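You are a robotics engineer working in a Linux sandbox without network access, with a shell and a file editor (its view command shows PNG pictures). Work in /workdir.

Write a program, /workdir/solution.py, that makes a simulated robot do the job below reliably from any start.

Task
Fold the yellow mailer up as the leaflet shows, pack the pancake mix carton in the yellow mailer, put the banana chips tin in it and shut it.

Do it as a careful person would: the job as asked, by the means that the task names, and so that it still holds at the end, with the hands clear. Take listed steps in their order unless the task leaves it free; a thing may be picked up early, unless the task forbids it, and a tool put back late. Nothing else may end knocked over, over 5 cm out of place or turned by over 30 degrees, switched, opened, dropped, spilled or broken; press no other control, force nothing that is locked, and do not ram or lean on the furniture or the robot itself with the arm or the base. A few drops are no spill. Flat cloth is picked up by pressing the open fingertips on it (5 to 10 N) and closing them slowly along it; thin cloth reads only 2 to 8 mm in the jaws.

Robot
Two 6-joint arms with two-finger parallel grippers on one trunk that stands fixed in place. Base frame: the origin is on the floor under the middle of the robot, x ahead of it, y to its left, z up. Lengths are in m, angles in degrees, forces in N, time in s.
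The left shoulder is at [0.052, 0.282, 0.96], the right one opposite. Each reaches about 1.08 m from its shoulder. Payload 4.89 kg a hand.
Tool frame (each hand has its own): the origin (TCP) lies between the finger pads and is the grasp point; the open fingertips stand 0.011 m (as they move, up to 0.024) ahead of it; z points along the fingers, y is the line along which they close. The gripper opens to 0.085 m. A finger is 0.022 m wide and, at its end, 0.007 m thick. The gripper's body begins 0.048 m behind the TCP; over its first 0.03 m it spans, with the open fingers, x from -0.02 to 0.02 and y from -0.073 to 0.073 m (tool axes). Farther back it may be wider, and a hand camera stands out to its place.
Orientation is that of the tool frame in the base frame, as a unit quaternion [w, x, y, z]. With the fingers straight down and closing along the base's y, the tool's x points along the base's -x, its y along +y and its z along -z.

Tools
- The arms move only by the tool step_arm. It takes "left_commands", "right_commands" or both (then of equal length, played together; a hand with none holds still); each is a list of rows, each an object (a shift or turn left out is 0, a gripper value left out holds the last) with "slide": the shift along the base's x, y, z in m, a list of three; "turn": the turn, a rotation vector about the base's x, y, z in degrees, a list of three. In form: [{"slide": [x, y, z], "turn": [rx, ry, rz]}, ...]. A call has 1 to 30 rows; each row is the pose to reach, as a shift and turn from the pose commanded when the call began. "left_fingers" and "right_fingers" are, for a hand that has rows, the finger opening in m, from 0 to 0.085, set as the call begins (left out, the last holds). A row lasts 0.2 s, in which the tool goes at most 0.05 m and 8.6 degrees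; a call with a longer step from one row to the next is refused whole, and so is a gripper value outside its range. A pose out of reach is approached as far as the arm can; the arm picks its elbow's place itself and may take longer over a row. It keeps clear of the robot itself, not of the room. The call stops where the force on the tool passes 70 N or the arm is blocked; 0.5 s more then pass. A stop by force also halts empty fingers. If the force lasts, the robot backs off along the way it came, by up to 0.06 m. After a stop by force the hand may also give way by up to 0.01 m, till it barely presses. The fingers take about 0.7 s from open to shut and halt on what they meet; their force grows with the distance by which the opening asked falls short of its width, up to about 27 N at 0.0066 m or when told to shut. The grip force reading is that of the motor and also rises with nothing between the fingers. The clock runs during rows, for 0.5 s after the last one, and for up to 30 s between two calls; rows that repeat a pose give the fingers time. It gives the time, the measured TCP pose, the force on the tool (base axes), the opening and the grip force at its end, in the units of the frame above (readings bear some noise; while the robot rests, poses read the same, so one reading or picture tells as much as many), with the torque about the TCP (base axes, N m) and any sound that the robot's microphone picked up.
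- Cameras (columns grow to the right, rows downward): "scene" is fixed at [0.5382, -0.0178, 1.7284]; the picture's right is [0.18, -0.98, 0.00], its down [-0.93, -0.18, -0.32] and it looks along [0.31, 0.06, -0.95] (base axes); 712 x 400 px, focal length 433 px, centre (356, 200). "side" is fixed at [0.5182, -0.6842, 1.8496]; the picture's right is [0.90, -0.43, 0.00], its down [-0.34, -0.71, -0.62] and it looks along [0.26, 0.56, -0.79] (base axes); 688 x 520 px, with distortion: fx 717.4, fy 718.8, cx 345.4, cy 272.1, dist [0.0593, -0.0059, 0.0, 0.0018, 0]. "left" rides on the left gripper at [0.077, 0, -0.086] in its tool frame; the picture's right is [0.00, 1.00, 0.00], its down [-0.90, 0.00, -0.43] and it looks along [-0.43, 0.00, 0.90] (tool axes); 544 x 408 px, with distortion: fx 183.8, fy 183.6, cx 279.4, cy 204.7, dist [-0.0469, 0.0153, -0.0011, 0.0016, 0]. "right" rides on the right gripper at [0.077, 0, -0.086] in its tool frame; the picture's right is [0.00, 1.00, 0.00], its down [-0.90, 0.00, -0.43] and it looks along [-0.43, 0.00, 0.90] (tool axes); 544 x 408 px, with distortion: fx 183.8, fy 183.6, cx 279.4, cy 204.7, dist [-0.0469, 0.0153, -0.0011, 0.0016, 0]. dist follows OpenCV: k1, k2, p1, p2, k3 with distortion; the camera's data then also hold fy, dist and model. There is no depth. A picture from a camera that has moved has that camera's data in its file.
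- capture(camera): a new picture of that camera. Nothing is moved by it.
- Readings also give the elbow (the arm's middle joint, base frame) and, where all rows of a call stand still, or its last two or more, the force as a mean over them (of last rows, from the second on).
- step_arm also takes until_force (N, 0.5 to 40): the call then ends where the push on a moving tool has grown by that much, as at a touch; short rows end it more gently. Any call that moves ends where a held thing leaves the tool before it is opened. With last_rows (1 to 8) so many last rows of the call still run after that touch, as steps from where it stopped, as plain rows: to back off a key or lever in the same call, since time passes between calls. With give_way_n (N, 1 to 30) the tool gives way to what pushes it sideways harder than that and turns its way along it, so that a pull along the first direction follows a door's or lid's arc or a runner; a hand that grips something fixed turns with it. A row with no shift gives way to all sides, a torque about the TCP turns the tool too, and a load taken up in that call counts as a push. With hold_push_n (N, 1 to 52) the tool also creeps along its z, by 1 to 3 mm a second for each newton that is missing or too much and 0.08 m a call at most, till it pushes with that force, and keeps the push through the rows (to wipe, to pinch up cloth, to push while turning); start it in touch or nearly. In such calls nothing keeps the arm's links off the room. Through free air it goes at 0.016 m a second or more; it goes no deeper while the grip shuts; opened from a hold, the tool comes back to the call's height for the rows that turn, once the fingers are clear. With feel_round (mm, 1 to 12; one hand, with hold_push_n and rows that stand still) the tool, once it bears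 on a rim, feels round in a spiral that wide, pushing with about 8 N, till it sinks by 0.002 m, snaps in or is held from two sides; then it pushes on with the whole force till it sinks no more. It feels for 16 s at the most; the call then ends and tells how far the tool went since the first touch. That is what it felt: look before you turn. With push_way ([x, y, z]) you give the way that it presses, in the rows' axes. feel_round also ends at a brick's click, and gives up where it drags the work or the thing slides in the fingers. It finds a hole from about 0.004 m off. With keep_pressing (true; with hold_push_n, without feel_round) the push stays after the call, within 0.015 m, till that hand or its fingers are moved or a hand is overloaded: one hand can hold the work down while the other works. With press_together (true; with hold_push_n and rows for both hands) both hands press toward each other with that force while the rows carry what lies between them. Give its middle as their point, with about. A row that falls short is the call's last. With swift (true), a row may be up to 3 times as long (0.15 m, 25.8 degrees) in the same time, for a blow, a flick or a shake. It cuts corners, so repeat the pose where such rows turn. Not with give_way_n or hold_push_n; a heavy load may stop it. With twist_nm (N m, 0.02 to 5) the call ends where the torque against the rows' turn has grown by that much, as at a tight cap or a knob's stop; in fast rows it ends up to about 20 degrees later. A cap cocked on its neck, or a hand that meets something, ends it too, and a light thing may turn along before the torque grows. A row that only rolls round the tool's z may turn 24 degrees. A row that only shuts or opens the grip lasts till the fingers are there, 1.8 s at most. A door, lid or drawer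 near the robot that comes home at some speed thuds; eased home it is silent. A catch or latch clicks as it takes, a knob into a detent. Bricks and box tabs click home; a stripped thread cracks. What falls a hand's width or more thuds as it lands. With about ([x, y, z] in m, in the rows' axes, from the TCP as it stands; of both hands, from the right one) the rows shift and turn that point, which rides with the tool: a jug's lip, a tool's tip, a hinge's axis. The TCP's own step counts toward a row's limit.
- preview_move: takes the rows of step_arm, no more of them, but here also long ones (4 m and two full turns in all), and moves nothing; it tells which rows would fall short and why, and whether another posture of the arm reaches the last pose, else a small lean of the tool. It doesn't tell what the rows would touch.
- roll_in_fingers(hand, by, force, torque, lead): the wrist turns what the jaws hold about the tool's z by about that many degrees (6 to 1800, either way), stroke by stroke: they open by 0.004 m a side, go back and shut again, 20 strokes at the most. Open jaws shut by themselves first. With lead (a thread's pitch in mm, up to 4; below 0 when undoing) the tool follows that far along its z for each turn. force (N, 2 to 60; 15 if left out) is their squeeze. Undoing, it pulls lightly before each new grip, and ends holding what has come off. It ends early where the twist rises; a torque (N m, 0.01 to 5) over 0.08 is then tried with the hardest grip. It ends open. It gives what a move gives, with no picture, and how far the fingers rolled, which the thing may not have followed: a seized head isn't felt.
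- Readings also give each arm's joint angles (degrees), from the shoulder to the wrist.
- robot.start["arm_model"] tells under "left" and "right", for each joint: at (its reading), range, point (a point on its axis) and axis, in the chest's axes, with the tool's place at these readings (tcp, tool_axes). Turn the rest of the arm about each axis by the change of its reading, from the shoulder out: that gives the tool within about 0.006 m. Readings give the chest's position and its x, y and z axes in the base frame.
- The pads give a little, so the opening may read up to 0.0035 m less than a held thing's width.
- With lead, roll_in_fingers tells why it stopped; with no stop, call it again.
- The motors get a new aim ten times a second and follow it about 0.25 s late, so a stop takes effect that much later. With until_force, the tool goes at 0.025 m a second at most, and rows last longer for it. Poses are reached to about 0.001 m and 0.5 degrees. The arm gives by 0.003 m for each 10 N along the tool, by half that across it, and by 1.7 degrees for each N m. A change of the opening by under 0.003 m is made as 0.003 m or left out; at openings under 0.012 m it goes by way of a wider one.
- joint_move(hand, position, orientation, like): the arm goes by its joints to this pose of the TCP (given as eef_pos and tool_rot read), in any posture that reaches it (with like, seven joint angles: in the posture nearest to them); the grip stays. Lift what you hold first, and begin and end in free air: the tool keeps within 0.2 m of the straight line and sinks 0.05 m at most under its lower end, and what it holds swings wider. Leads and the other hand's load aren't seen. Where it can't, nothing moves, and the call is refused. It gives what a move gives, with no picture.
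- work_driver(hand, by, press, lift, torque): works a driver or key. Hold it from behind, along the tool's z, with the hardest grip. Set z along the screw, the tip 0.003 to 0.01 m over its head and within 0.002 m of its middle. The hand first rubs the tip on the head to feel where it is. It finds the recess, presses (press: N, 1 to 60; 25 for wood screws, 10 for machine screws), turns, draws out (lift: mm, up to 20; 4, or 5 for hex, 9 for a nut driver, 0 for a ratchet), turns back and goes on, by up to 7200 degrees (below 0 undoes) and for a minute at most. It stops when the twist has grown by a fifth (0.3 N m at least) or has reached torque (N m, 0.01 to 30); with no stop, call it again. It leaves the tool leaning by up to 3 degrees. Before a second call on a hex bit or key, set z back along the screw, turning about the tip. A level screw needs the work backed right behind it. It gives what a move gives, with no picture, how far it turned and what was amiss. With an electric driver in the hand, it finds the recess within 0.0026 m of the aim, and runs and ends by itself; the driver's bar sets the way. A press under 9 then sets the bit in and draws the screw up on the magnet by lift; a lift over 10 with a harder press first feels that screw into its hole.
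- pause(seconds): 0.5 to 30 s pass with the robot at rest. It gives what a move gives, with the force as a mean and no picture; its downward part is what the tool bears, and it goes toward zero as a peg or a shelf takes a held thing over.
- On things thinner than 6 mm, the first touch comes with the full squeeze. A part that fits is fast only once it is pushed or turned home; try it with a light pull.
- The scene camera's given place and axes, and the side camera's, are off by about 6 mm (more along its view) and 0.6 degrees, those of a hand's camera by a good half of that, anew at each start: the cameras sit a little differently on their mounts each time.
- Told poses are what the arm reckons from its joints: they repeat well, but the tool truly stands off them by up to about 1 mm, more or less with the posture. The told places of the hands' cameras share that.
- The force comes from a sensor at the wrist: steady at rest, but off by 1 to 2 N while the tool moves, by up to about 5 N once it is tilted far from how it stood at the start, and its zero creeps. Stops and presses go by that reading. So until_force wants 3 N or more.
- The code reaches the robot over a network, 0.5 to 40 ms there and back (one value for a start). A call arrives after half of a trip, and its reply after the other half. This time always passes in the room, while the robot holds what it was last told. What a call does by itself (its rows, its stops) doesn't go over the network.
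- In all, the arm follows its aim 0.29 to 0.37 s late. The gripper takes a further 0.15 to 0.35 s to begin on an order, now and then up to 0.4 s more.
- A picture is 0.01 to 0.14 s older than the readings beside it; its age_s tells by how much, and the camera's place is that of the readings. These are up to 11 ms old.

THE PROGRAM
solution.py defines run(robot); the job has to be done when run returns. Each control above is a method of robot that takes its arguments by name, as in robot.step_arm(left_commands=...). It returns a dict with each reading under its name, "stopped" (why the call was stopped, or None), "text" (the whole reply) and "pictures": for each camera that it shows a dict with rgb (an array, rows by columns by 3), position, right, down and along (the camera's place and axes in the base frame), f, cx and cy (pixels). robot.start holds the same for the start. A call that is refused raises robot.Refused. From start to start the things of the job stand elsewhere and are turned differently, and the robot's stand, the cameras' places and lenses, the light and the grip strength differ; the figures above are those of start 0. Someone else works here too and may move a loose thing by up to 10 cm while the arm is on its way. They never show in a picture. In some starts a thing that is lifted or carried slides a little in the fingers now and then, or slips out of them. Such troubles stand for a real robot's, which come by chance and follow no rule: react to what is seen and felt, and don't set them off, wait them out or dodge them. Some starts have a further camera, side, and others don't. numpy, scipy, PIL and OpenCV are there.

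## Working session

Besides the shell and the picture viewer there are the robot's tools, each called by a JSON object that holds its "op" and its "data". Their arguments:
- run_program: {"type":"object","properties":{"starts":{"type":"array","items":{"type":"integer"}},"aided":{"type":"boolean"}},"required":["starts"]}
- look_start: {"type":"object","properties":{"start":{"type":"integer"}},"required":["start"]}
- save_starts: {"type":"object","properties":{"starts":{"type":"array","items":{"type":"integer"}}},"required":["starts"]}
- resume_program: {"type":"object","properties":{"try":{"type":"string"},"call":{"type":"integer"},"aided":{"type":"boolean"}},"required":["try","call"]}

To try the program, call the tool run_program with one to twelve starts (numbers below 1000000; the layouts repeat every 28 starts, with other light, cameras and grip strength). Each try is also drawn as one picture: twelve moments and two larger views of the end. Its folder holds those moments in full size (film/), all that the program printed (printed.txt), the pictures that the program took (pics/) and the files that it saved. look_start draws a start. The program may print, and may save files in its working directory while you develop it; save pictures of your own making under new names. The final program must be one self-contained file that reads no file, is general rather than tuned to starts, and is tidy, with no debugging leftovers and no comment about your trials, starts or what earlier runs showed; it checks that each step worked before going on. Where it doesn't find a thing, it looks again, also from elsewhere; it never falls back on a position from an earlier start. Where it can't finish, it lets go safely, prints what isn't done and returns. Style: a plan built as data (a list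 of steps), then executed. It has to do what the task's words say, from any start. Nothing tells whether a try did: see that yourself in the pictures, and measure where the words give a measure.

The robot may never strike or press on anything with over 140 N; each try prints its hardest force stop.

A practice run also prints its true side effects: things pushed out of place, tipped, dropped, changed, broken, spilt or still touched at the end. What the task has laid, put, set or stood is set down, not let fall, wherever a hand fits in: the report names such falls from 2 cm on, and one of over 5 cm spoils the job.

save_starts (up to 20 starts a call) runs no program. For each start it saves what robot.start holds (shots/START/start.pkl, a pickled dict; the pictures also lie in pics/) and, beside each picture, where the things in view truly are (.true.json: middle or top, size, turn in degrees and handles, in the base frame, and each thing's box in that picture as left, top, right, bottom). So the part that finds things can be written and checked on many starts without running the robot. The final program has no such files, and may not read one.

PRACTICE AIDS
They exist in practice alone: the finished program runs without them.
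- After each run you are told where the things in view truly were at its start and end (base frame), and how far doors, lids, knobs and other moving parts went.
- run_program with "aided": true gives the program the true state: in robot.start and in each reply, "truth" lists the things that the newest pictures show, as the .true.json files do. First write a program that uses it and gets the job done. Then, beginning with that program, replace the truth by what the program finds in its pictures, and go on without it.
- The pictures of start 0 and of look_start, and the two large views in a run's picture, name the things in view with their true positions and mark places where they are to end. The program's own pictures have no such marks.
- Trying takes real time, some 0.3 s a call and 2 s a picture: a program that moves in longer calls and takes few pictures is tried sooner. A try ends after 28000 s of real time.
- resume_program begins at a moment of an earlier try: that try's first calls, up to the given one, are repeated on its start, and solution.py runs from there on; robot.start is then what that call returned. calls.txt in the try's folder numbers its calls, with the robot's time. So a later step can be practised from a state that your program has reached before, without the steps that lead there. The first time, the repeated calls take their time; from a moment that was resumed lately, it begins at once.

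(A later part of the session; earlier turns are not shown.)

```bash
cd /workdir; cat dev/steps.py; cat dev/main.py
```

```text
def steps(start, end, by=10):
    return np.linspace(start, end, int(np.ceil(abs(end - start) / by)) + 1)


def hold_down(job, side, place, R, newtons, way_in=()):
    """Press the base onto the table with the shut fingers."""
    arms = job.arms
    spot = np.array([*place, CARD])
    arms.move({side: [*way_in, job.against(spot + 25 * Z, -Z, R), job.against(spot + 8 * Z, -Z, R)]}, {side: 0})
    free = arms.force(side)
    arms.move({side: [job.against(spot - newtons / 4 * Z, -Z, R)]}, step=4)
    arms.press({side: free}, newtons)


def square_up(job, goal, yaw=-90):
    """Slide the blank with a finger on each back ear."""
    arms = job.arms
    level = turn(Z, -90)
    hands = {side: level @ tool(-side * 35, 60) for side in HAND}

    def poses(origin, axes, height):
        return {side: (origin + axes @ (side * 108, 82, CARD + height) + Z * tip_extent(R, -Z) - R[:, 2] * tip_length(0), R)
                for side, R in hands.items()}

    def at(height):
        return {side: [pose] for side, pose in poses(job.origin, job.axes, height).items()}

    arms.move(at(90), {1: 0, -1: 0})
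    arms.move(at(8))
    free = {side: arms.force(side) for side in HAND}
    arms.move(at(-2), step=4)
    arms.press(free, 8)
    job.show('press')
    depth = {side: arms.aim[side][0] - pose[0] for side, (pose,) in at(0).items()}
    spin = turn_between(job.axes, turn(Z, yaw))[2]
    way = [poses(job.origin + (goal - job.origin) * t, turn(Z, spin * t) @ job.axes, 0) for t in steps(0, 1, 0.1)]
    arms.move({side: [(w[side][0] + depth[side], w[side][1]) for w in way] for side in HAND}, step=15)
    job.show('slid')
    arms.move({side: [arms.shifted(side, 12 * Z), arms.shifted(side, 90 * Z)] for side in HAND})


def fold_back_wall(job, peak=153):
    arms = job.arms
    holder, pusher = tool(0, 19), tool(80, 38, 90)

    def lifting(angle, inward=0.0, out=0):
        """On the tuck flap's edge, or that share of the way from there to the back wall."""
        along, way = np.array([0, cos(angle), sin(angle)]), np.array([0, -sin(angle), cos(angle)])
        R = tool(80 + 25 * min(1, 3 * inward), 38 + 22 * min(1, 3 * inward), 90)
        place = np.array([-58 + 18 * inward - out, 54, CARD / 2]) + (184 - 134 * inward) * along - way * CARD / 2
        return job.against(place, way, R, 14)

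    low = np.array([-58, 238, 2.0])
    arms.move({1: [job.at((30, -130, 110), holder), job.against(np.array([30, -104, 12.0]), -Z, holder)],
               -1: [job.at((-150, 200, 120), pusher), job.against(low - 32 * X + 20 * Z, -Z, pusher),
                    job.against(low - 32 * X, -Z, pusher)]}, {1: 0, -1: 0})
    arms.move({1: [job.against(np.array([30, -104, -4.5]), -Z, holder)]}, step=4)
    job.show('seesaw')
    arms.move({-1: [job.against(low, -Z, pusher)]}, step=15)
    arms.move({1: [job.against(np.array([30, -104, 12.0]), -Z, holder)]}, step=5)
    hold_down(job, 1, (15, -20), holder, 26)
    job.show('hold')
    arms.move({-1: [lifting(t) for t in steps(5, 25)]}, step=12)
    arms.move({-1: [lifting(t) for t in steps(35, 135)]}, step=35)
    job.show('up')
    job.locate()
    arms.move({-1: [lifting(135, t) for t in steps(0, 1, 0.12)]}, step=20)
    job.show('slid')
    arms.move({-1: [lifting(t, 1) for t in steps(135, peak + 5, 5)]}, step=5)
    job.show('peak')
    arms.wait(8)
    job.show('held')
    arms.move({-1: [lifting(t, 1) for t in steps(peak + 5, 132)] + [lifting(132, t) for t in steps(1, 0, 0.12)]}, step=20)
    arms.move({-1: [lifting(t) for t in steps(132, 80)] + [lifting(80, out=50)]}, step=35)
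    job.show('off')
    arms.move({1: [arms.shifted(1, 30 * Z), job.at((30, -150, 60), holder)]}, step=30)
    job.show('done')


def pull_to_edge(job, holder):
    """With the hand that bears on it, slide the mailer until the other side's flap stands out over the table's edge."""
    arms = job.arms
    for _ in range(3):
        job.locate()
        missing = (job.origin + job.axes @ (-holder * 198, -49.5, 0))[0] - job.edge + 25
        if abs(missing) < 3:
            return
        arms.move({holder: [arms.shifted(holder, -X * (missing + 3 * np.sign(missing))), arms.shifted(holder, -X * missing)]}, step=8)
        job.show('pulled %.0f' % missing)
    job.locate()


def fold_front_wall(job, peak=151):
    arms = job.arms
    holder, pusher = tool(90, 41, 90), tool(0, 45)
    hinge = np.array([24, -54, CARD / 2])

    def lifting(angle):
        along, way = np.array([0, -cos(angle), sin(angle)]), np.array([0, sin(angle), cos(angle)])
        if angle < 45:
            return job.at(hinge + 62.5 * along - way * CARD / 2 + pusher @ (11, 0, 13 + (45 - angle) / 9), pusher)
        return job.at(hinge + 49.5 * along - way * CARD / 2 + pusher @ (11, 0, 0), pusher)

    hold_down(job, -1, (-62, 25), holder, 28, [job.at((-200, 10, 150), holder), job.at((-110, 15, 60), holder)])
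    job.show('hold')
    pull_to_edge(job, -1)
    arms.move({1: [job.at((30, -150, 30), pusher), job.at((30, -135, -25), pusher), lifting(-8)]})
    for a, b in ((0, 30), (30, peak + 8)):
        arms.move({1: [lifting(t) for t in steps(a, b)]}, step=6 if b < 50 else 12)
        job.show('up %d' % b)
    arms.wait(8)
    arms.move({1: [lifting(t) for t in steps(peak + 8, 60)] + [job.at((150, -130, 80), pusher)]}, step=20)
    job.show('off')
    arms.move({-1: [arms.shifted(-1, 22 * Z)]}, step=10)
    job.locate()
    hold_down(job, -1, (-58, 5), holder, 26)
    job.locate()


def fold_ear(job, side, end, peak=150):
    """Turn in the ear on one side of the front wall (end -1) or the back wall (end 1)."""
    arms = job.arms
    flip = np.array([side, -end, 1])

    def pushing(angle, out=0):
        R = tool(-side * (90 + end * np.interp(angle, (0, 150), (14, -12))), np.interp(angle, (60, 150), (35, 42)), -side * 90)
        along, way = np.array([cos(angle), sin(angle), 0]), np.array([-sin(angle), cos(angle), 0])
        place = flip * (np.array([85, -55, 17]) + 38 * along - way * CARD / 2)
        return job.against(place - out * R[:, 2], flip * way, R)

    arms.move({side: [pushing(-55, 50), pushing(-55)]}, {side: 0})
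    job.show('ear at')
    arms.move({side: [pushing(t) for t in steps(-45, 90, 12)]}, step=9)
    job.show('ear 90')
    arms.move({side: [pushing(t) for t in steps(90, peak, 12)]}, step=9)
    job.show('ear peak')
    arms.wait(4)
    arms.move({side: [pushing(t) for t in steps(peak, 50, 20)] + [pushing(50, 70)]}, step=20)
    job.show('ear off')


def carry(job, sides, origin, yaw):
    """Take the mailer to a new place with the hands that bear on it or grip it."""
    arms = job.arms
    spin = turn_between(job.axes, turn(Z, yaw))[2]
    way = [(job.origin + (origin - job.origin) * t, turn(Z, spin * t)) for t in steps(0, 1, 0.25)]
    arms.move({side: [(o + Q @ (arms.aim[side][0] - job.origin), Q @ arms.aim[side][1]) for o, Q in way] for side in sides}, step=8, swing=2)
    job.origin, job.axes = origin, turn(Z, yaw)


def bring_over_edge(job, side, drag):
    """Slide and turn the mailer until the front corner of a side flap stands out over the table's edge."""
    arms = job.arms
    corner, yaw = (side * 198, -49.5, 0), -90 - side * 7
    job.locate()
    if drag:
        hold_down(job, side, (side * 180, 15), tool(-side * 60, 55, -side * 90), 14)
    for _ in range(3):
        goal = np.array([job.edge - 25 - (turn(Z, yaw) @ corner)[0], job.origin[1], TABLE])
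        carry(job, HAND if drag else [-side], goal, yaw)
        job.locate()
        missing = (job.origin + job.axes @ corner)[0] - job.edge + 25
        job.show('carried %.0f' % missing)
        if abs(missing) < 4:
            break
    if drag:
        arms.move({side: [arms.shifted(side, 40 * Z)]})


def raise_side_wall(job, side):
    """Swing a side flap up by its front edge, which stands out over the table's edge."""
    arms = job.arms
    R = tool(0, 45, -side * 90)

    def lifting(angle, out=0):
        along, way = np.array([side * cos(angle), 0, sin(angle)]), np.array([-side * sin(angle), 0, cos(angle)])
        return job.against(np.array([side * 88.3, -38 - out, CARD / 2]) + 110 * along - way * CARD / 2, way, R, 14)

    arms.move({side: [job.at((side * 198, -80, 60), R), lifting(-6, 35), lifting(-6)]})
    for a, b in ((0, 30), (30, 70), (70, 92)):
        arms.move({side: [lifting(t) for t in steps(a, b)]}, step=10 if b < 50 else 20)
        job.show('side %d' % b)
    arms.wait(3)
    arms.move({side: [lifting(t) for t in steps(92, 35)] + [lifting(35, 40)]}, step=25)
    job.show('side off')


def roll_side_wall(job, side):
    """Stand the outer wall against one finger, roll the inner wall over with the other and pinch the two."""
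    arms = job.arms
    wide, outside = 58, 90.2

    def inner_tip(u, z, dip, opening=wide):
        place = (side * (u + opening / 2 * sin(dip)), 0, z - opening / 2 * cos(dip))
        return job.at(place, tool(-side * 90, dip, -side * 90), opening)

    def rising(angle, back=0):
        r = np.interp(angle, (50, 90), (116, 106)) + back
        return inner_tip(88.3 + r * cos(angle) + 6 * sin(angle), CARD / 2 + r * sin(angle) - 6 * cos(angle),
                         np.interp(angle, (50, 90), (42, 30)))

    def rolling(angle):
        u, z = 88.3 - 44 * sin(angle) + 2.5 * cos(angle), 64.5 + 44 * cos(angle) + 1.5 * sin(angle)
        return inner_tip(u, z, max(30, np.degrees(np.arcsin(max(0, outside - u) / wide))))

    arms.move({side: [rising(36, 45), rising(36)]}, {side: wide})
    job.show('open')
    arms.move({side: [rising(t) for t in steps(36, 90)]}, step=20)
    job.show('risen')
    for a, b in ((10, 45), (45, 90)):
        arms.move({side: [rolling(t) for t in steps(a, b)]}, step=9)
        job.show('roll %d' % b)
    arms.move({side: [inner_tip(outside - wide * sin(dip), np.interp(dip, (52, 90), (66, 40)), dip) for dip in steps(58, 90, 8)]}, step=9)
    job.show('upright')
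    for opening, z in ((46, 33), (34, 27), (23, 22), (13, 22)):
        arms.move({side: [inner_tip(outside + 0.5 - opening, z, 90, opening)] * 2}, {side: opening})
    job.show('w 13')
    arms.clicks = 0
    for k in range(1, 9):
        arms.move({side: [job.at((side * (84.2 + 0.9 * k), 0, 22 - 1.2 * k), tool(-side * 90, 90 + 2 * k, -side * 90), 13)] * 2})
        job.show('lock %d' % k)
        if arms.clicks >= 2:
            break
    arms.move({side: [job.at((side * 85, 0, 22), tool(-side * 90, 90, -side * 90), 30)]}, {side: 30})
    job.show('locked')


def flatten_wall_top(job, side):
    arms = job.arms
    R = tool(-side * 90, 90, -side * 90)
    arms.move({side: [job.at((side * 85, -5, 82), R, 30)]})
    arms.move({side: [job.at((side * 83, -5, 73), R)] * 3}, {side: 0})
    arms.move({side: [job.at((side * 83, -5, 58), R)] * 8}, step=5)
    job.show('flattened')
    arms.move({side: [job.at((side * 85, -5, 80), R)]})
    job.show('up')


def astride(job, side, out=0):
    """The pose for pinching a finished side wall, or so far back from it."""
    R = turn(X, 25) @ tool(-side * 90, 90, -side * 90)
    return job.at(np.array([side * 85, 4, 30]) - R[:, 2] * out, R, 10)


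def hold_side_wall(job, side, newtons):
    arms = job.arms
    arms.move({side: [astride(job, side, 60)] * 3}, {side: 32})
    arms.move({side: [astride(job, side)]})
    free = arms.force(side)
    arms.move({side: [arms.aim[side]] * 4}, {side: 0})
    if newtons:
        arms.press({side: free}, newtons)
    job.show('holding w=%.1f' % arms.opening(side))


def let_go_wall(job, side):
    arms = job.arms
    arms.move({side: [astride(job, side)] * 3}, {side: 30})
    arms.move({side: [astride(job, side, 70), job.at((side * 200, -60, 150), tool(-side * 90, 90, -side * 90), 30)]})


def slide_back(job):
    """With a hand on one side wall, slide the mailer in from the table's edge."""
    carry(job, [1], np.array([job.edge + 66, 40, TABLE]), -90)
    job.show('slid back')


def pack_carton(job):
    arms = job.arms
    t = arms.T['pancake mix carton']
    c, yaw = np.array(t['centre']) * 1000, t['yaw']
    yaw = (yaw - 60 + 90) % 180 - 90 + 60
    R = turn(Z, yaw) @ np.diag([1., -1, -1])
    def at(z): return np.array([c[0], c[1], TABLE + z + tip_length(55)]), R
    arms.move({-1: [at(150), at(50)]}, {-1: 80})
    arms.move({-1: [at(10)]}, step=20)
    arms.move({-1: [at(10)] * 4}, {-1: 53})
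    log('grip', arms.opening(-1), arms.read(-1, 'grip_force') if 'left_grip_force' in arms.reply else '')
    R = turn(X, 7) @ tool(90, 90)
    spot = np.array([0, 3, 25.0])
    arms.move({-1: [at(110), job.at(spot + (-200, -30, 100), R, 55), job.at(spot - R[:, 2] * 70 - 14 * Y, R, 55)]}, step=35)
    job.show('over')
    arms.move({-1: [job.at(spot - R[:, 2] * 20 - 2 * Y, R, 55), job.at(spot, R, 55)]}, step=12)
    job.show('in')
    arms.move({}, {-1: 60})
    job.show('released')
    arms.move({-1: [job.at(spot - R[:, 2] * 20 - 2 * Y, R, 55), job.at(spot - R[:, 2] * 70 - 14 * Y, R, 55), job.at((-220, -60, 150), R, 55)]}, step=30)
    job.show('out')
    log(job.axes.T @ (np.array(arms.T['pancake mix carton']['centre']) * 1000 - job.origin), arms.T['pancake mix carton']['yaw'])


def pack_tin(job):
    arms = job.arms
    c = np.array(arms.T['banana chips tin']['centre']) * 1000
    R = turn(Z, -90) @ tool(0, 90)
    def at(z): return np.array([c[0], c[1], TABLE + z + tip_length(54)]), R
    arms.move({1: [at(150), at(50)]}, {1: 80})
    arms.move({1: [at(4)]}, step=20)
    arms.move({1: [at(4)] * 4}, {1: 50})
    log('grip', arms.opening(1), arms.read(1, 'grip_force') if 'right_grip_force' in arms.reply else '')
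    R = tool(0, 90)
    spot = np.array([0, -6, 28.0])
    arms.move({1: [at(110), job.at(spot + (200, -30, 90), R, 54), job.at(spot + (0, -15, 70), R, 54), job.at(spot + 25 * Z, R, 54)]}, step=35)
    arms.move({1: [job.at(spot, R, 54)]}, step=8)
    job.show('in')
    arms.move({}, {1: 64})
    arms.move({1: [job.at(spot + (0, -8, 60), R, 54), job.at((220, -60, 150), R, 54)]}, step=30)
    job.show('out')
    log(job.axes.T @ (np.array(arms.T['banana chips tin']['centre']) * 1000 - job.origin))


def fold_wing(job, side, peak=162):
    arms = job.arms
    holder = -side
    H = tool(side * 90, 78)
    grip = np.array([holder * 8, -54.5, 36.0])
    arms.move({holder: [job.at(grip - H[:, 2] * 70, H, 24)]}, {holder: 24})
    arms.move({holder: [job.at(grip, H, 3)]}, step=25)
    free = arms.force(holder)
    arms.move({holder: [arms.aim[holder]] * 4}, {holder: 0})
    arms.press({holder: free}, 20)
    job.show('holding')
    flip = np.array([side, 1, 1])

    def pushing(angle, out=0):
        R = tool(-side * np.interp(angle, (0, 60, 160), (110, 90, 35)), 30, -side * 90)
        along, way = np.array([cos(angle), -sin(angle), 0]), np.array([-sin(angle), -cos(angle), 0])
        place = flip * (np.array([77, 56, 106]) + 39 * along - way * CARD / 2)
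        return job.against(place - out * R[:, 2], flip * way, R)

    arms.move({side: [job.at((side * 200, 30, 130), pushing(0)[1]), pushing(-25, 50), pushing(-25)][1:]}, {side: 0})
    for a, b in ((-15, 30), (30, 90), (90, peak + 8)):
        arms.move({side: [pushing(t) for t in steps(a, b, 12)]}, step=9)
        job.show('wing %d' % b)
    arms.wait(7)
    arms.move({side: [pushing(t) for t in steps(peak + 8, 60, 20)] + [pushing(60, 80)]}, step=20)
    job.show('wing off')
    arms.move({holder: [job.at(grip, H, 3)] * 3}, {holder: 24})
    arms.move({holder: [job.at(grip - H[:, 2] * 60, H, 24), job.at((holder * 220, -60, 150), H, 24)]})
    job.show('let go')


def hold_wall_top(job, side):
    arms = job.arms
    R = tool(-side * 90, 6, 180)
    spot = np.array([side * 81, -49, 66.0])
    arms.move({side: [job.against(spot + (side * 120, 0, 70), -Z, tool(-side * 90, 45, -side * 90)),
                      job.against(spot + (side * 50, 0, 30), -Z, R), job.against(spot + 8 * Z, -Z, R)]}, {side: 0})
    free = arms.force(side)
    arms.move({side: [job.against(spot - 5 * Z, -Z, R)]}, step=4)
    arms.press({side: free}, 22)
    job.show('top held')


def fold_tuck_flap(job):
    arms = job.arms
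    hinge = np.array([25, 56, 168.8])

    def gripping(angle, out=0, aside=0):
        R = tool(0, 90 - angle, -90)
        return job.at(hinge + aside * X - R[:, 2] * (14 + out), R, 3)

    arms.move({-1: [job.at((-190, -10, 185), tool(0, 90, -90)), gripping(0, 4, -160)]}, {-1: 50})
    arms.move({-1: [gripping(0, 4), gripping(0)]}, step=30)
    arms.move({-1: [gripping(0)] * 4}, {-1: 0})
    job.show('flap gripped')
    for a, b in ((0, 30), (30, 95)):
        arms.move({-1: [gripping(t) for t in steps(a, b, 7)]})
        job.show('flap %d' % b)
    arms.wait(3)
    arms.move({-1: [gripping(t) for t in steps(95, 52, 8)]})
    arms.move({}, {-1: 30})
    arms.move({-1: [gripping(52, 60)]}, step=25)
    job.show('flap off')


def shut_lid(job):
    arms = job.arms
    wide, hinge = 36, np.array([42, 54.5, 64.5])

    def frame(angle):
        return np.array([0, -sin(angle), cos(angle)]), np.array([0, cos(angle), sin(angle)])

    def touching(lid, inset, lean, by=(0, 0, 0)):
        """The rear fingertip on the lid, `inset` short of the flap's crease; the hand leans to the front."""
        along, outward = frame(lid)
        tip = hinge + (104.3 - inset) * along + outward * CARD / 2
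        return job.at(tip - frame(lean)[1] * wide / 2 + by, tool(0, 90 - lean, -90), wide)

    def inset(lid, flap, lean):
        """How far from the crease the rear tip lies when the front tip holds the flap at that angle."""
        outward = frame(lid + flap)[1]
        gap = CARD / 2 * (frame(lid)[1] @ outward - 1) - wide * frame(lean)[1] @ outward
        return gap / (frame(lid)[0] @ outward)

    def cupping(lid):
        lean = max(0, lid - 35)
        return touching(lid, inset(lid, np.interp(lid, (0, 40), (104, 113)), lean), lean)

    arms.move({-1: [touching(0, 0, 0, (0, -30, 60)), touching(0, 0, 0, (0, 14, 45))]}, {-1: wide})
    job.show('over')
    arms.move({-1: [touching(0, 6, 0, 14 * Y), cupping(0)]}, step=6)
    job.show('cup')
    for a, b in ((0, 25), (25, 50), (50, 58), (58, 66)):
        arms.move({-1: [cupping(t) for t in steps(a, b, 4)]}, step=8)
        job.show('lid %d' % b)
    deep = inset(66, 113, 31)
    arms.move({-1: [touching(t, deep, np.interp(t, (66, 72), (31, -14))) for t in steps(66, 72, 1)]})
    job.show('lid 72')
    arms.move({-1: [touching(t, deep, -14) for t in steps(72, 94, 4)]}, step=5)
    job.show('shut')
    arms.wait(8)
    arms.move({-1: [arms.shifted(-1, 60 * Z)]}, step=10)
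    job.show('off')
    arms.move({1: [arms.shifted(1, 12 * Z), arms.shifted(1, job.axes @ (80, 0, 80))]}, step=20)
    arms.wait(3)
    job.show('end')


def run(robot):
    j = Job(robot); j.edge = 655; a = j.arms
    def mark(t):
        j.locate(); log('=====', t, 'time', a.reply['time_s'])
    a.note(robot.capture(camera='scene')); a.wait(0.5); j.locate()
    fold_wing(j, 1); mark('wing'); fold_wing(j, -1); mark('wing2')
    hold_wall_top(j, 1); fold_tuck_flap(j); mark('flap')
    shut_lid(j); mark('shut')
    a.move({-1: [a.shifted(-1, j.axes @ (-200, -50, 50))]}); a.wait(10); j.show('later'); robot.capture(camera='side')
```

```bash
cd /workdir; cat dev/sight.py; cat dev/v0.py
```

```text
def flat_blank():
    """Panel by panel: the panel it hangs on, a point and the direction of its crease, and its outline."""
    def across(*half):
        return [*half, *[(-u, v) for u, v in half[::-1]]]

    panels = {'base': (None, (0, 0), X, across((88, -54), (88, 54))),
              'front wall': ('base', (0, -54), -X, across((86, -117), (86, -54))),
              'back wall': ('base', (0, 54), X, across((86, 54), (86, 117))),
              'lid': ('back wall', (0, 117.1), X, across((78, 117), (78, 221.7))),
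              'tuck flap': ('lid', (0, 221.7), X, across((73.3, 221.7), (73.3, 259), (70.6, 269), (63.3, 276.6), (53.3, 279.4)))}
    ear = np.array([(85.3, 57.8), (131, 57.8), (135.3, 61.5), (135.3, 100), (110, 114), (85.3, 115.6)])
    wing = [(78, 119), (88, 121.5), (100, 127.5), (110, 135.5), (120, 146.5), (131.5, 165), (131.5, 197.5), (78, 216)]
    for side, hand in HAND.items():
        for name, parent, u, outline in (
                ('front ear', 'front wall', 85, ear * (1, -1)),
                ('back ear', 'back wall', 85, ear),
                ('outer wall', 'base', 88.3, [(88, -55.8), (151.4, -55.8), (151.4, 55.8), (88, 55.8)]),
                ('wall top', f'{hand} outer wall', 151.4, [(151.4, -52), (158.1, -52), (158.1, 52), (151.4, 52)]),
                ('inner wall', f'{hand} wall top', 158.1, [(158.1, -52), (221, -49), (221, 49), (158.1, 52)]),
                ('wing', 'lid', 77, wing)):
            panels[f'{hand} {name}'] = parent, (side * u, 0), -side * Y, np.array(outline) * (side, 1)
    return panels


def rim_points(panels, spacing=4):
    """Points along the panels' edges, with the edges' directions and the panels' numbers."""
    points, directions, owners = [], [], []
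    for number, (_, _, _, outline) in enumerate(panels.values()):
        corners = np.pad(np.array(outline, float), ((0, 0), (0, 1)))
        for a, b in zip(corners, np.roll(corners, -1, 0)):
            count = max(2, int(np.linalg.norm(b - a) / spacing))
            points += [a + (b - a) * (i + 0.5) / count for i in range(count)]
            directions += [unit(b - a)] * count
            owners += [number] * count
    return np.array(points), np.array(directions), np.array(owners)


PANELS = flat_blank()
CREASES = list(PANELS)[1:]
STATE = ['x', 'y', 'yaw', *CREASES]
RIM, RIM_DIRECTION, RIM_OWNER = rim_points(PANELS)
CAMERAS = {'scene': (6, 6, 10, 0.6, 0.6, 0.6), 'side': (6, 6, 10, 0.6, 0.6, 0.6),
           'left': (3, 3, 4, 0.35, 0.35, 0.35), 'right': (3, 3, 4, 0.35, 0.35, 0.35)}
PICTURE_DOUBT = np.array([0.5, 0.5, 0.7, 0.1, 0.1, 0.1, 0.3])


def panel_frames(state):
    """The axes and the origins of all panels for a place, a turn and the creases' angles."""
    frames = {'base': (turn(Z, state[2]), np.array([state[0], state[1], TABLE + CARD / 2]))}
    for name, angle in zip(CREASES, state[3:]):
        parent, point, axis, _ = PANELS[name]
        (R, origin), bend, point = frames[parent], turn(axis, angle), np.array([*point, 0])
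        frames[name] = R @ bend, origin + R @ (point - bend @ point)
    return [np.array(part) for part in zip(*frames.values())]


def placed(frames, points, owners):
    return np.einsum('nij,nj->ni', frames[0][owners], points) + frames[1][owners]


class View:
    """A picture, with the correction found for its camera's mount."""

    def __init__(self, camera, picture, mount):
        self.camera, self.picture, self.mount = camera, picture, mount
        self.axes = np.array([picture['right'], picture['down'], picture['along']]).T
        self.position = np.array(picture['position']) * 1000
        self.colour = cv2.GaussianBlur(picture['rgb'].astype(np.float32), (0, 0), 0.7)
        red, green, blue = self.colour.transpose(2, 0, 1)
        light = np.maximum(red, green) + 40
        self.yellow = (np.minimum(red, green) - blue) / light
        self.green = (green - red) / light
        self.red = (red - green - np.abs(green - blue)) / light
        self.robot = ((light < 85) | (blue > red + 25)).astype(np.float32)

    def project(self, points, nudge=0):
        """Pixels of the points; those behind the camera or far beside it become NaN."""
        mount, picture = self.mount + nudge, self.picture
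        local = (points - self.position) @ self.axes
        local = local - mount[:3] - np.cross(np.radians(mount[3:]), local)
        depth = np.where(local[..., 2] > 0.4 * np.hypot(local[..., 0], local[..., 1]), local[..., 2], np.nan)
        x, y = local[..., 0] / depth, local[..., 1] / depth
        k1, k2, p1, p2, k3 = picture.get('dist', np.zeros(5))
        r = x * x + y * y
        x, y = x * k + 2 * p1 * x * y + p2 * (r + 2 * x * x), y * k + 2 * p2 * x * y + p1 * (r + 2 * y * y)
        return np.stack([picture['f'] * x + picture['cx'], picture.get('fy', picture['f']) * y + picture['cy']], -1) - 0.5

    @staticmethod
    def sample(image, pixels, outside=np.nan):
        pixels = np.nan_to_num(pixels, nan=-9).astype(np.float32)
        return cv2.remap(image, pixels[..., 0], pixels[..., 1], cv2.INTER_LINEAR, borderValue=(outside,) * 3)

    def map(self, image, xs, ys, height):
        """The image laid on a level plane: rows along x, columns along y."""
        x, y = np.meshgrid(xs, ys, indexing='ij')
        return self.sample(image, self.project(np.stack([x, y, x * 0 + TABLE + height], -1)))

    def faces(self, frames):
        return np.array([self.project(placed(frames, RIM + face * CARD / 2 * Z, RIM_OWNER)) for face in (-1, 1)])

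    def silhouette(self, faces):
        mask = np.zeros(self.yellow.shape, np.uint8)
        for number in range(len(PANELS)):
            pixels = faces[:, RIM_OWNER == number].reshape(-1, 2)
            pixels = pixels[~np.isnan(pixels[:, 0])]
            if len(pixels) > 2:
                cv2.fillConvexPoly(mask, cv2.convexHull(np.round(pixels * 8).astype(np.int32)), 1, shift=3)
        return mask.astype(np.float32)

    def outline(self, frames):
        """The rim points on the mailer's outline: their numbers, places on their panels, pixels and outward normals."""
        faces = self.faces(frames)
        tangent = self.project(placed(frames, RIM + RIM_DIRECTION - CARD / 2 * Z, RIM_OWNER)) - faces[0]
        normal = tangent[:, ::-1] * (1, -1) / (np.linalg.norm(tangent, axis=1)[:, None] + 1e-9)
        mask = self.silhouette(faces)
        covered = self.sample(mask, faces.mean(0)[:, None] + normal[:, None] * np.array([[-1.], [1.]]) * (
            2.5 + np.abs(np.sum((faces[1] - faces[0]) * normal, 1)) / 2)[:, None, None])
        normal *= np.sign(covered[:, :1] - covered[:, 1:])
        chosen = np.flatnonzero(np.abs(covered[:, 0] - covered[:, 1]) > 0.8)
        upper = (np.sum((faces[1] - faces[0]) * normal, 1) > 0)[chosen].astype(int)
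        return chosen, RIM[chosen] + np.outer(upper - 0.5, CARD * Z), faces[upper, chosen], normal[chosen]

    def edges(self, pixels, normals, reach):
        """For each point, how far along its normal the yellow ends, and how clearly."""
        offsets = np.arange(-np.ceil(reach.max()) - 2, np.ceil(reach.max()) + 2.1, 0.5)
        lines = pixels[:, None] + normals[:, None] * offsets[:, None]
        yellow, robot = self.sample(self.yellow, lines), self.sample(self.robot, lines)
        drop = np.nan_to_num(yellow[:, :-4] - yellow[:, 4:])
        offsets, before, top, after = offsets[4:-4], drop[:, 1:-3], drop[:, 2:-2], drop[:, 3:-1]
        away = np.abs(offsets) / reach[:, None]
        merit = top * (1 - away ** 2 / 2) * ((top >= before) & (top > after) & (away <= 1) & (yellow[:, :-8] > 0.15) & (robot[:, 8:] < 0.5))
        best = np.arange(len(pixels)), merit.argmax(1)
        between = (after - before)[best] / np.maximum(2 * top - before - after, 1e-6)[best] / 4
        found = merit[best] > 0
        return (offsets[best[1]] + between) * found, np.clip((top[best] - 0.02) / 0.05, 0, 1) * found


class Sight:
    """What is known of the mailer's place and creases, and of the cameras' mounts, kept by a Kalman filter."""

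    def __init__(self):
        self.mean = np.zeros(len(STATE) + 6 * len(CAMERAS))
        self.spread = np.diag(np.concatenate([np.full(len(STATE), 0.3), *CAMERAS.values()]) ** 2)
        self.mounts = {camera: len(STATE) + 6 * i + np.arange(6) for i, camera in enumerate(CAMERAS)}

    def __getitem__(self, name):
        return self.mean[STATE.index(name)]

    def doubt(self, name):
        return np.sqrt(np.diag(self.spread)[STATE.index(name)])

    def expect(self, name, value, doubt):
        i = STATE.index(name)
        self.mean[i] = value
        self.spread[i], self.spread[:, i], self.spread[i, i] = 0, 0, doubt ** 2

    def loosen(self, name, doubt):
        self.spread[STATE.index(name), STATE.index(name)] += doubt ** 2

    def view(self, camera, picture):
        return View(camera, picture, self.mean[self.mounts[camera]])

    def search(self, views):
        """Find the flat blank anywhere on the table."""
        xs, ys, half = np.arange(250., 1350, 4), np.arange(-750., 750, 4), 76
        maps = [view.map(view.yellow, xs, ys, CARD) for view in views]
        slopes = np.nan_to_num([np.gradient(np.clip(m, 0.1, 0.5)) for m in maps])
        slopes = (slopes / (np.linalg.norm(slopes, axis=1, keepdims=True) + 0.04)).sum(0)
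        best = -np.inf
        for yaw in range(0, 360, 3):
            shape = np.zeros((2 * half + 1,) * 2, np.float32)
            for _, _, _, outline in PANELS.values():
                cells = (np.array(outline) @ turn(Z, yaw)[:2, :2].T / 4 + half)[:, ::-1]
                cv2.fillConvexPoly(shape, np.round(cells * 8).astype(np.int32), 1, shift=3)
            wanted = np.gradient(cv2.GaussianBlur(shape, (0, 0), 1.3))
            score = sum(cv2.matchTemplate(a.astype(np.float32), b, cv2.TM_CCORR) for a, b in zip(slopes, wanted))
            if score.max() > best:
                best, (i, j) = score.max(), np.unravel_index(score.argmax(), score.shape)
                found = xs[i + half], ys[j + half], yaw
        for name, value, doubt in zip(STATE, found, (12, 12, 3)):
            self.expect(name, value, doubt)

    def misfit(self, view, state, nudge, spread, shrink):
        """The outline's distances from the yellow's edges in one view, their slopes and their weights."""
        frames = panel_frames(state)
        numbers, points, pixels, normals = view.outline(frames)
        if len(numbers) < 12:
            return None
        world = placed(frames, points, RIM_OWNER[numbers])
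        moved = [view.project(placed(panel_frames(state + step), points, RIM_OWNER[numbers])) for step in 0.1 * np.eye(len(state))]
        moved += [view.project(world, step) for step in 0.1 * np.eye(6)]
        slopes = np.nan_to_num(np.sum((np.array(moved) - pixels) * normals, -1).T / 0.1)
        reach = 2 + shrink * np.clip(2.5 * np.sqrt(np.sum(slopes @ spread * slopes, 1)), 1, 30)
        distance, clear = view.edges(pixels, normals, reach)
        distance = distance - 0.3 - nudge[6]
        scale = view.picture['f'] / np.linalg.norm(world - view.position, axis=1)
        weight = clear / (1 + (distance / (0.3 * reach + 0.3 * scale)) ** 2) ** 2 / (1.2 ** 2 + (1.5 * scale) ** 2)
        return distance, slopes, weight, clear * (np.abs(distance) < 1.2 + scale)

    def refine(self, views):
        """Fit the outline to the views; tells the share of it that lies on an edge of the yellow."""
        size, count = len(self.mean), len(STATE)
        prior = np.concatenate([self.mean, np.zeros(7 * len(views))])
        firmness = np.diag(np.concatenate([np.zeros(size), np.tile(PICTURE_DOUBT ** -2, len(views))]))
        firmness[:size, :size] = np.linalg.inv(self.spread)
        guess = prior.copy()
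        for shrink in (1, 1, 0.7, 0.7, 0.45, 0.45, 0.25, 0.25, 0.1, 0, 0):
            normal, pull, met = firmness.copy(), firmness @ (prior - guess), [np.zeros(1)]
            for i, view in enumerate(views):
                own = size + 7 * i + np.arange(7)
                shared = np.concatenate([np.arange(count), self.mounts[view.camera]])
                view.mount = guess[shared[count:]] + guess[own[:6]]
                found = self.misfit(view, guess[:count], guess[own], self.spread[np.ix_(shared, shared)], shrink)
                if found:
                    distance, slopes, weight, hits = found
                    slopes = np.hstack([slopes, slopes[:, count:], np.ones((len(slopes), 1))])
                    used = np.concatenate([shared, own])
                    normal[np.ix_(used, used)] += slopes.T * weight @ slopes
                    pull[used] += slopes.T @ (weight * distance)
                    met.append(hits)
            guess += np.linalg.solve(normal, pull)
        self.mean, self.spread = guess[:size], np.linalg.inv(normal)[:size, :size]
        self.met = met; self.own = guess[size:].reshape(-1, 7)
        return np.concatenate(met).mean()


def find_table_edge(views):
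    """The x of the table's front edge: where the floor gives way to the wood."""
    xs, ys = np.arange(450., 800), np.arange(-340., 480, 8)
    total = np.zeros(len(xs) - 6)
    for view in views:
        colour = view.map(view.colour, xs, ys, 0)
        warmth = (colour[..., 0] - colour[..., 2]) / (colour[..., 0] + 40)
        rise = np.clip(warmth[6:] - warmth[:-6], -0.08, 0.08) + 0.2 * np.minimum(np.abs(np.log(
            (colour[6:, :, 0] + 20) / (colour[:-6, :, 0] + 20))), 0.4)
        total += np.nan_to_num(rise).sum(1)
    return xs[3 + cv2.GaussianBlur(total[None], (0, 0), 2).argmax()]


def find_thing(views, colour, size, floor=0):
    """The middle and the long side's direction of a green or red thing of that size, from the nearest view that shows it whole."""
    xs, ys = np.arange(450., 1150, 1.5), np.arange(-650., 750, 1.5)
    sightings = []
    for view in views:
        mask = (view.map(getattr(view, colour), xs, ys, floor + size[2] / 2) > {'green': 0.1, 'red': 0.22}[colour]).astype(np.uint8)
        mask = cv2.morphologyEx(mask, cv2.MORPH_CLOSE, np.ones((9, 9), np.uint8))
        for contour in cv2.findContours(mask, cv2.RETR_EXTERNAL, cv2.CHAIN_APPROX_SIMPLE)[0]:
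            corners = cv2.boxPoints(cv2.minAreaRect(contour))[:, ::-1] * 1.5 + (xs[0], ys[0])
            long, short = sorted((corners[1] - corners[0], corners[2] - corners[1]), key=np.linalg.norm, reverse=True)
            middle = np.array([*corners.mean(0), TABLE + floor])
            ray = middle - view.position
            slant = size[2] * np.hypot(*ray[:2]) / abs(ray[2])
            excess = np.linalg.norm([long, short], axis=1) - size[:2]
            if np.all((-8 < excess) & (excess < 8 + slant)):
                sightings.append((np.linalg.norm(ray) / view.picture['f'] + slant / 6, middle, np.degrees(np.arctan2(long[1], long[0]))))
    return min(sightings, key=lambda sighting: sighting[0])[1:] if sightings else None
import pickle,json,time,sys,numpy as np,cv2
for f in('core.py','sight.py'): exec(compile(open(f).read(),f,'exec'))
def truth(n):
    T={}
    for c in('scene','side','left','right'):
        t=json.load(open('../shots/%d/pics/000_%s.true.json'%(n,c))); T.update({x['name']:x for x in (t['things'] if isinstance(t,dict) else t)})
    return T
def overlay(S,v,zoom=2,crop=True):
    im=cv2.resize(v.picture['rgb'][:,:,::-1],None,fx=zoom,fy=zoom,interpolation=cv2.INTER_CUBIC); n,p,px,nr=v.outline(panel_frames(S.mean[:len(STATE)]))
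    if len(n):
        d,c=v.edges(px,nr,np.full(len(n),2.))
        for q,cc in zip(px,c): cv2.circle(im,tuple(np.round(((q+.5)*zoom-.5)*8).astype(int).tolist()),7,(255,0,0) if cc>.5 else (0,0,255),-1,cv2.LINE_AA,3)
        if crop:
            c=np.clip(((px.min(0)+px.max(0))/2*zoom).astype(int),[250,200],[im.shape[1]-250,im.shape[0]-200]); im=im[c[1]-200:c[1]+200,c[0]-250:c[0]+250]
    return im
if __name__=='__main__':
  for n in map(int,sys.argv[1:]) if sys.argv[1:] else range(40):
    P=pickle.load(open('../shots/%d/start.pkl'%n,'rb'))['pictures']; T=truth(n); m=T['yellow mailer']; t0=time.time()
    S=Sight(); V=[S.view(c,P[c]) for c in('scene','left','right')]; S.search(V)
    err=lambda: np.array([S['x']-m['centre'][0]*1000,S['y']-m['centre'][1]*1000,(S['yaw']-m['yaw']+180)%360-180])
    e0=err(); q=S.refine(V); o=[]
    for nm,col,sz in(('pancake mix carton','green',(110,55,20)),('banana chips tin','red',(54,54,18))):
        f=find_thing(V,col,np.array(sz)); o.append(None if f is None else np.r_[f[0][:2]-np.array(T[nm]['centre'][:2])*1000,(f[1]-T[nm]['yaw']+90)%180-90][:3 if col=='green' else 2].round().astype(int))
    print(n,e0.round().astype(int),err(),'%.2f'%q,'edge',[int(find_table_edge(x)) for x in [V]+[[v] for v in V]],*o,'%.1fs'%(time.time()-t0))
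```

View /workdir/start0/pics/000_scene.png

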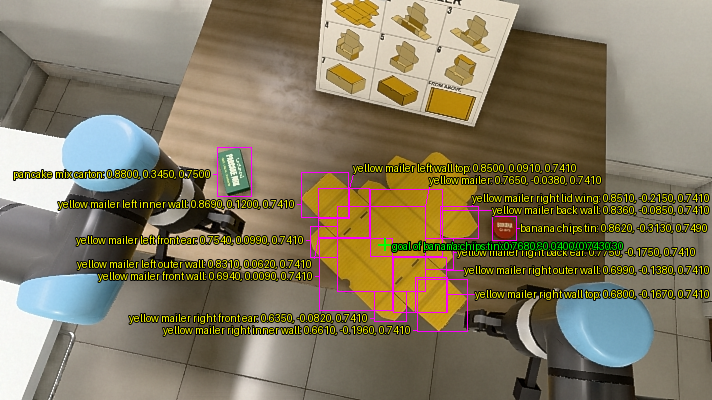

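```bash
cd /workdir; cat dev/aided_v1.py | sed -n '/^def run/,$p'; ls runs; cut -c1-150 runs/016_start20/log.txt | head -150
```

```text
def run(robot):
    j = Job(robot); j.edge = 655; a = j.arms
    def mark(t):
        j.locate(); log('=====', t, 'time', a.reply['time_s'])
    a.note(robot.capture(camera='scene')); a.wait(0.5); j.locate()
    fold_wing(j, 1); mark('wing'); fold_wing(j, -1); mark('wing2')
    hold_wall_top(j, 1); fold_tuck_flap(j); mark('flap')
    shut_lid(j); mark('shut')
    a.move({-1: [a.shifted(-1, j.axes @ (-200, -50, 50))]}); a.wait(10); j.show('later'); robot.capture(camera='side')
003_start20
004_start20
005_start20
006_start20
007_start20
008_start20
009_start20
009_start29
010_start20
011_start20
012_start20
013_start20
014_start20
015_start20
016_start20
017_start20
press |  | 0,0 -88  L0,-1,6 R0,-1,8
slid |  | -82,-38 -89  L2,1,7 R3,1,8
press |  | 0,0 -89  L0,-1,8 R-1,-1,8
slid |  | -8,-6 -90  L3,1,7 R3,2,8
seesaw | fw=-3 | 0,-1 -90 tilt6 L0,1,-1 R-2,3,2
hold | fw=0 bw=6 lid=4 | 2,0 -91  L-1,1,-1 R-1,2,23
up | bw=130 lid=9 tf=1 | 2,0 -92  L-1,1,0 R-1,3,23
slid | rbe=-1 bw=135 lbe=-1 lid=1 | 0,0 -92  L-1,1,2 R-1,3,23
peak | rbe=-30 bw=148 lbe=-30 | 0,0 -91  L1,13,12 R-1,2,23
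held | rbe=-49 bw=152 lbe=-49 lid=-5 tf=0 | 0,0 -91  L1,10,7 R-1,2,23
off | rbe=-26 bw=91 lbe=-26 lid=2 | 0,0 -91  L-1,1,-1 R0,2,24
done |  | 0,-1 -91  L0,1,-1 R-2,3,1
===== back time 58.9
hold |  | 0,1 -91  L-3,-6,26 R-2,3,1
pulled 23 | bw=87 lid=1 | 0,-19 -90  L0,7,22 R-2,3,1
pulled 8 | bw=86 | 0,-6 -90  L-3,6,23 R-2,3,1
up 30 | fw=27 low=2 | 0,0 -90 tilt2 L-3,6,23 R-1,0,-3
up 159 | rfe=-19 fw=145 lfe=-19 low=0 | 0,1 -89  L-2,8,22 R2,-15,26
off | rfe=-37 fw=93 lfe=-37 | 0,1 -89  L-3,7,23 R-2,2,1
===== front time 93.4
ear at |  | 0,0 -88  L1,-5,24 R0,-1,2
ear 90 | rfe=90 fw=92 | 0,0 -88  L0,-4,23 R0,-1,2
ear peak | rfe=151 fw=87 | 0,0 -88  L0,-4,24 R1,-1,1
ear off | rfe=87 fw=86 | 0,0 -88  L0,-3,24 R0,-1,2
ear at |  | 0,0 -88  L1,-3,23 R0,-1,1
ear 90 | rbe=91 bw=90 | 0,0 -88  L0,-2,23 R1,-1,2
ear peak | rbe=149 bw=84 | 0,0 -88  L0,-2,23 R1,-2,2
ear off | rbe=86 | 0,0 -88  L1,-2,23 R0,-1,1
===== ears time 127.2
carried 1 | bw=83 | 0,0 -96  L-2,-11,23 R3,3,11
side 30 | riw=5 rwt=6 row=28 | 1,3 -95  L-3,-4,22 R-1,0,0
side 70 | row=66 | 1,3 -95  L-2,-3,22 R-1,2,0
side 92 | rfe=89 row=89 | 1,3 -95  L-1,-3,22 R0,2,0
side off | riw=1 rfe=87 rwt=1 row=47 | 1,3 -95  L-2,-3,21 R-1,2,1
===== raised time 149.9
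open | lid=0 | 0,0 -95  L-1,-3,22 R0,-1,1
risen | riw=2 rfe=89 rwt=3 row=87 rbe=89 | 0,0 -95  L-2,-4,22 R1,-1,2
roll 45 | riw=13 rfe=90 rwt=31 row=90 rbe=90 | 0,0 -95  L-3,-4,22 R2,-1,3
roll 90 | rwt=78 | 0,0 -95  L-2,-4,22 R0,-2,3
upright | riw=28 rwt=87 | 0,0 -95  L-2,-4,22 R0,1,2
w 13 | riw=92 rfe=89 rwt=78 row=89 rbe=89 bw=84 | 0,0 -95  L-2,-3,22 R-4,-1,4
lock 1 | riw=97 rfe=90 rwt=74 row=90 rbe=90 | 0,0 -95  L-2,-3,22 R-5,-1,6
lock 2 | riw=101 rwt=71 | 0,0 -95  L-2,-3,21 R-7,-2,7
lock 3 | riw=104 rwt=70 | 0,0 -95  L-2,-3,21 R-3,-3,10
lock 4 | riw=110 rwt=69 | 0,0 -95  L-2,-3,21 R0,-3,9
lock 5 | riw=102 rwt=78 | 0,0 -95  L-2,-3,21 R0,-2,9
  SOUND ['heard: click, click']
lock 6 | riw=101 rwt=80 | 0,0 -95  L-2,-2,21 R-1,-3,10
locked | riw=100 fw=88 bw=88 | 0,0 -95  L-2,-3,22 R0,0,0
flattened | riw=95 rwt=84 | 0,0 -95  L-2,-2,21 R0,-5,18
up |  | 0,0 -95  L-2,-3,22 R0,0,0
===== rolled time 180.2
holding w=9.6 | riw=96 rwt=85 | 0,0 -95  L-2,-2,21 R3,0,12
===== held time 189.1
ear at |  | 0,0 -95  L0,0,-1 R0,-3,10
ear 90 | lfe=89 | 0,0 -95  L-1,0,0 R0,3,10
ear peak | lfe=150 | 0,0 -95  L-1,2,-1 R0,0,9
ear off | lfe=86 | 0,0 -95  L0,1,-1 R0,-2,9
ear at |  | 0,0 -95  L-1,1,0 R-1,-2,9
ear 90 | lbe=90 | 0,0 -94  L-1,1,-1 R0,-1,9
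ear peak | lbe=151 | 0,0 -95  L-1,0,0 R0,0,11
ear off |  | 0,0 -95  L0,1,-1 R0,-1,9
===== ears2 time 222.3
carried -1 | lbe=87 | 0,0 -83  L0,1,-1 R0,-4,10
side 30 | liw=5 lwt=6 low=25 | -2,3 -84 tilt1 L0,-2,0 R-1,0,10
side 70 | lfe=87 low=64 | -1,2 -83 tilt1 L-1,-1,0 R0,0,9
side 92 | lfe=89 low=88 | -1,2 -83  L-1,0,1 R0,1,8
side off | liw=1 lfe=86 lwt=1 | -1,2 -83  L0,0,1 R0,2,8
===== raised2 time 240.4
open | low=46 | 0,0 -83  L0,1,-1 R0,0,10
risen | liw=2 lfe=89 lwt=3 low=86 lbe=89 | 0,0 -83  L-1,1,0 R0,-1,8
roll 45 | liw=13 lfe=90 lwt=30 low=90 lbe=90 | 0,-1 -83  L-2,1,1 R0,1,9
roll 90 | liw=12 lwt=77 | 0,-1 -83  L0,2,2 R0,0,9
upright | liw=16 lwt=99 | 0,-1 -83  L-1,1,3 R-1,0,8
w 13 | liw=92 lfe=89 lwt=78 low=89 lbe=89 | -2,0 -83  L3,-2,7 R-5,2,9
lock 1 | liw=96 lfe=90 lwt=75 low=90 lbe=90 | -2,0 -83  L3,-2,8 R-5,2,8
lock 2 | liw=98 lwt=73 | -2,0 -83  L4,0,8 R-4,1,8
lock 3 | liw=104 lwt=70 | -2,0 -83  L2,-1,12 R-4,1,8
lock 4 | liw=110 lwt=69 | -1,0 -83  L-1,0,8 R-4,2,9
lock 5 | liw=106 lwt=74 | -1,0 -83  L-2,-1,8 R-3,0,8
  SOUND ['heard: click, click']
lock 6 | liw=101 lwt=80 | -1,0 -83  L-1,-1,9 R-3,0,8
locked | liw=100 | 0,-1 -83  L0,0,1 R-1,1,8
flattened | liw=92 lwt=88 | 0,-1 -83  L-1,-5,18 R-1,1,7
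up |  | 0,-1 -83  L0,0,0 R-1,2,6
===== rolled2 time 271.6
slid back | fw=89 bw=89 | -1,-1 -90  L0,0,1 R-2,-2,7
===== box time 277.7
grip 54.800000000000004 4.9
over | riw=95 rwt=84 | 0,0 -90  L-1,0,0 R0,0,0
in |  | 0,3 -90  L1,-1,2 R-1,0,0
released | lwt=87 | 0,4 -90  L0,-1,1 R-1,0,0
out |  | 0,4 -90  L0,0,0 R-1,0,0
[ 0.  4. 13.] 90.0
===== carton time 296.2
grip 53.6 17.3
in | lid=-1 | 0,0 -90  L0,0,0 R-1,0,0
out |  | 0,0 -90  L0,0,0 R0,0,0
[-1. -7. 32.]
===== tin time 315.4
holding | fw=90 | 0,-1 -90  L0,-4,17 R0,0,0
wing 30 | fw=91 bw=91 rlw=16 | 0,-1 -90 tilt1 L-1,-4,17 R1,1,1
wing 90 | rlw=88 | 0,-1 -90 tilt1 L-1,-3,16 R1,0,1
wing 172 | fw=90 rlw=163 lid=-4 | -1,0 -90  L-1,-2,16 R0,-1,1
wing off | bw=89 rlw=97 | -1,0 -90  L-2,-2,16 R-1,-1,2
let go | lid=-1 | -1,0 -90  L0,0,0 R-1,-1,1
===== wing time 349.1
holding |  | 3,-1 -90  L-1,0,0 R0,-5,19
wing 30 | fw=91 bw=91 llw=15 | 3,-1 -90 tilt1 L-2,3,0 R1,-5,18
wing 90 | llw=86 | 3,-1 -90 tilt1 L-2,1,-2 R0,-4,19
wing 172 | fw=90 llw=159 lid=-4 | 4,0 -90  L-2,-1,1 R0,-3,18
wing off | bw=89 | 4,0 -90  L0,1,-2 R1,-3,18
let go | rlw=81 llw=94 lid=-1 | 4,0 -90  L0,1,-2 R0,-1,0
===== wing2 time 384.8
top held |  | 8,1 -90  L0,0,0 R-1,-2,1
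flap gripped | bw=90 lid=0 | 8,1 -90  L-1,1,-1 R0,0,1
flap 30 | bw=91 lid=10 tf=18 | 8,23 -90 tilt1 L-1,1,-1 R0,0,1
flap 95 | lid=12 tf=80 | 7,31 -90 tilt1 L-2,1,-2 R-1,4,1
flap off | lid=1 tf=42 | 8,27 -90  L-1,1,-1 R-2,2,0
===== flap time 415.4
over |  | 0,0 -90  L0,0,-1 R0,0,0
cup | lid=17 tf=45 | 1,-8 -89 tilt1 L0,0,-1 R-1,2,2
lid 25 | rlw=88 lid=39 tf=44 | 0,-12 -89  L0,0,-1 R0,-2,5
lid 50 | lid=65 | 0,-12 -89  L0,0,-2 R-1,1,3
lid 58 | rlw=89 lid=74 | 0,-13 -89  L0,0,-2 R-1,1,2
lid 66 | lid=83 | 0,-13 -89  L0,0,-1 R0,1,3
lid 72 | lid=70 | 0,-13 -89  L0,1,0 R-1,0,0
shut | lid=86 tf=38 | 0,-13 -89  L0,1,-1 R0,4,11
off | lid=54 | 0,-13 -89  L0,1,0 R0,0,-1
end |  | 0,-13 -89  L0,1,-1 R0,0,-1
===== shut time 448.2
```

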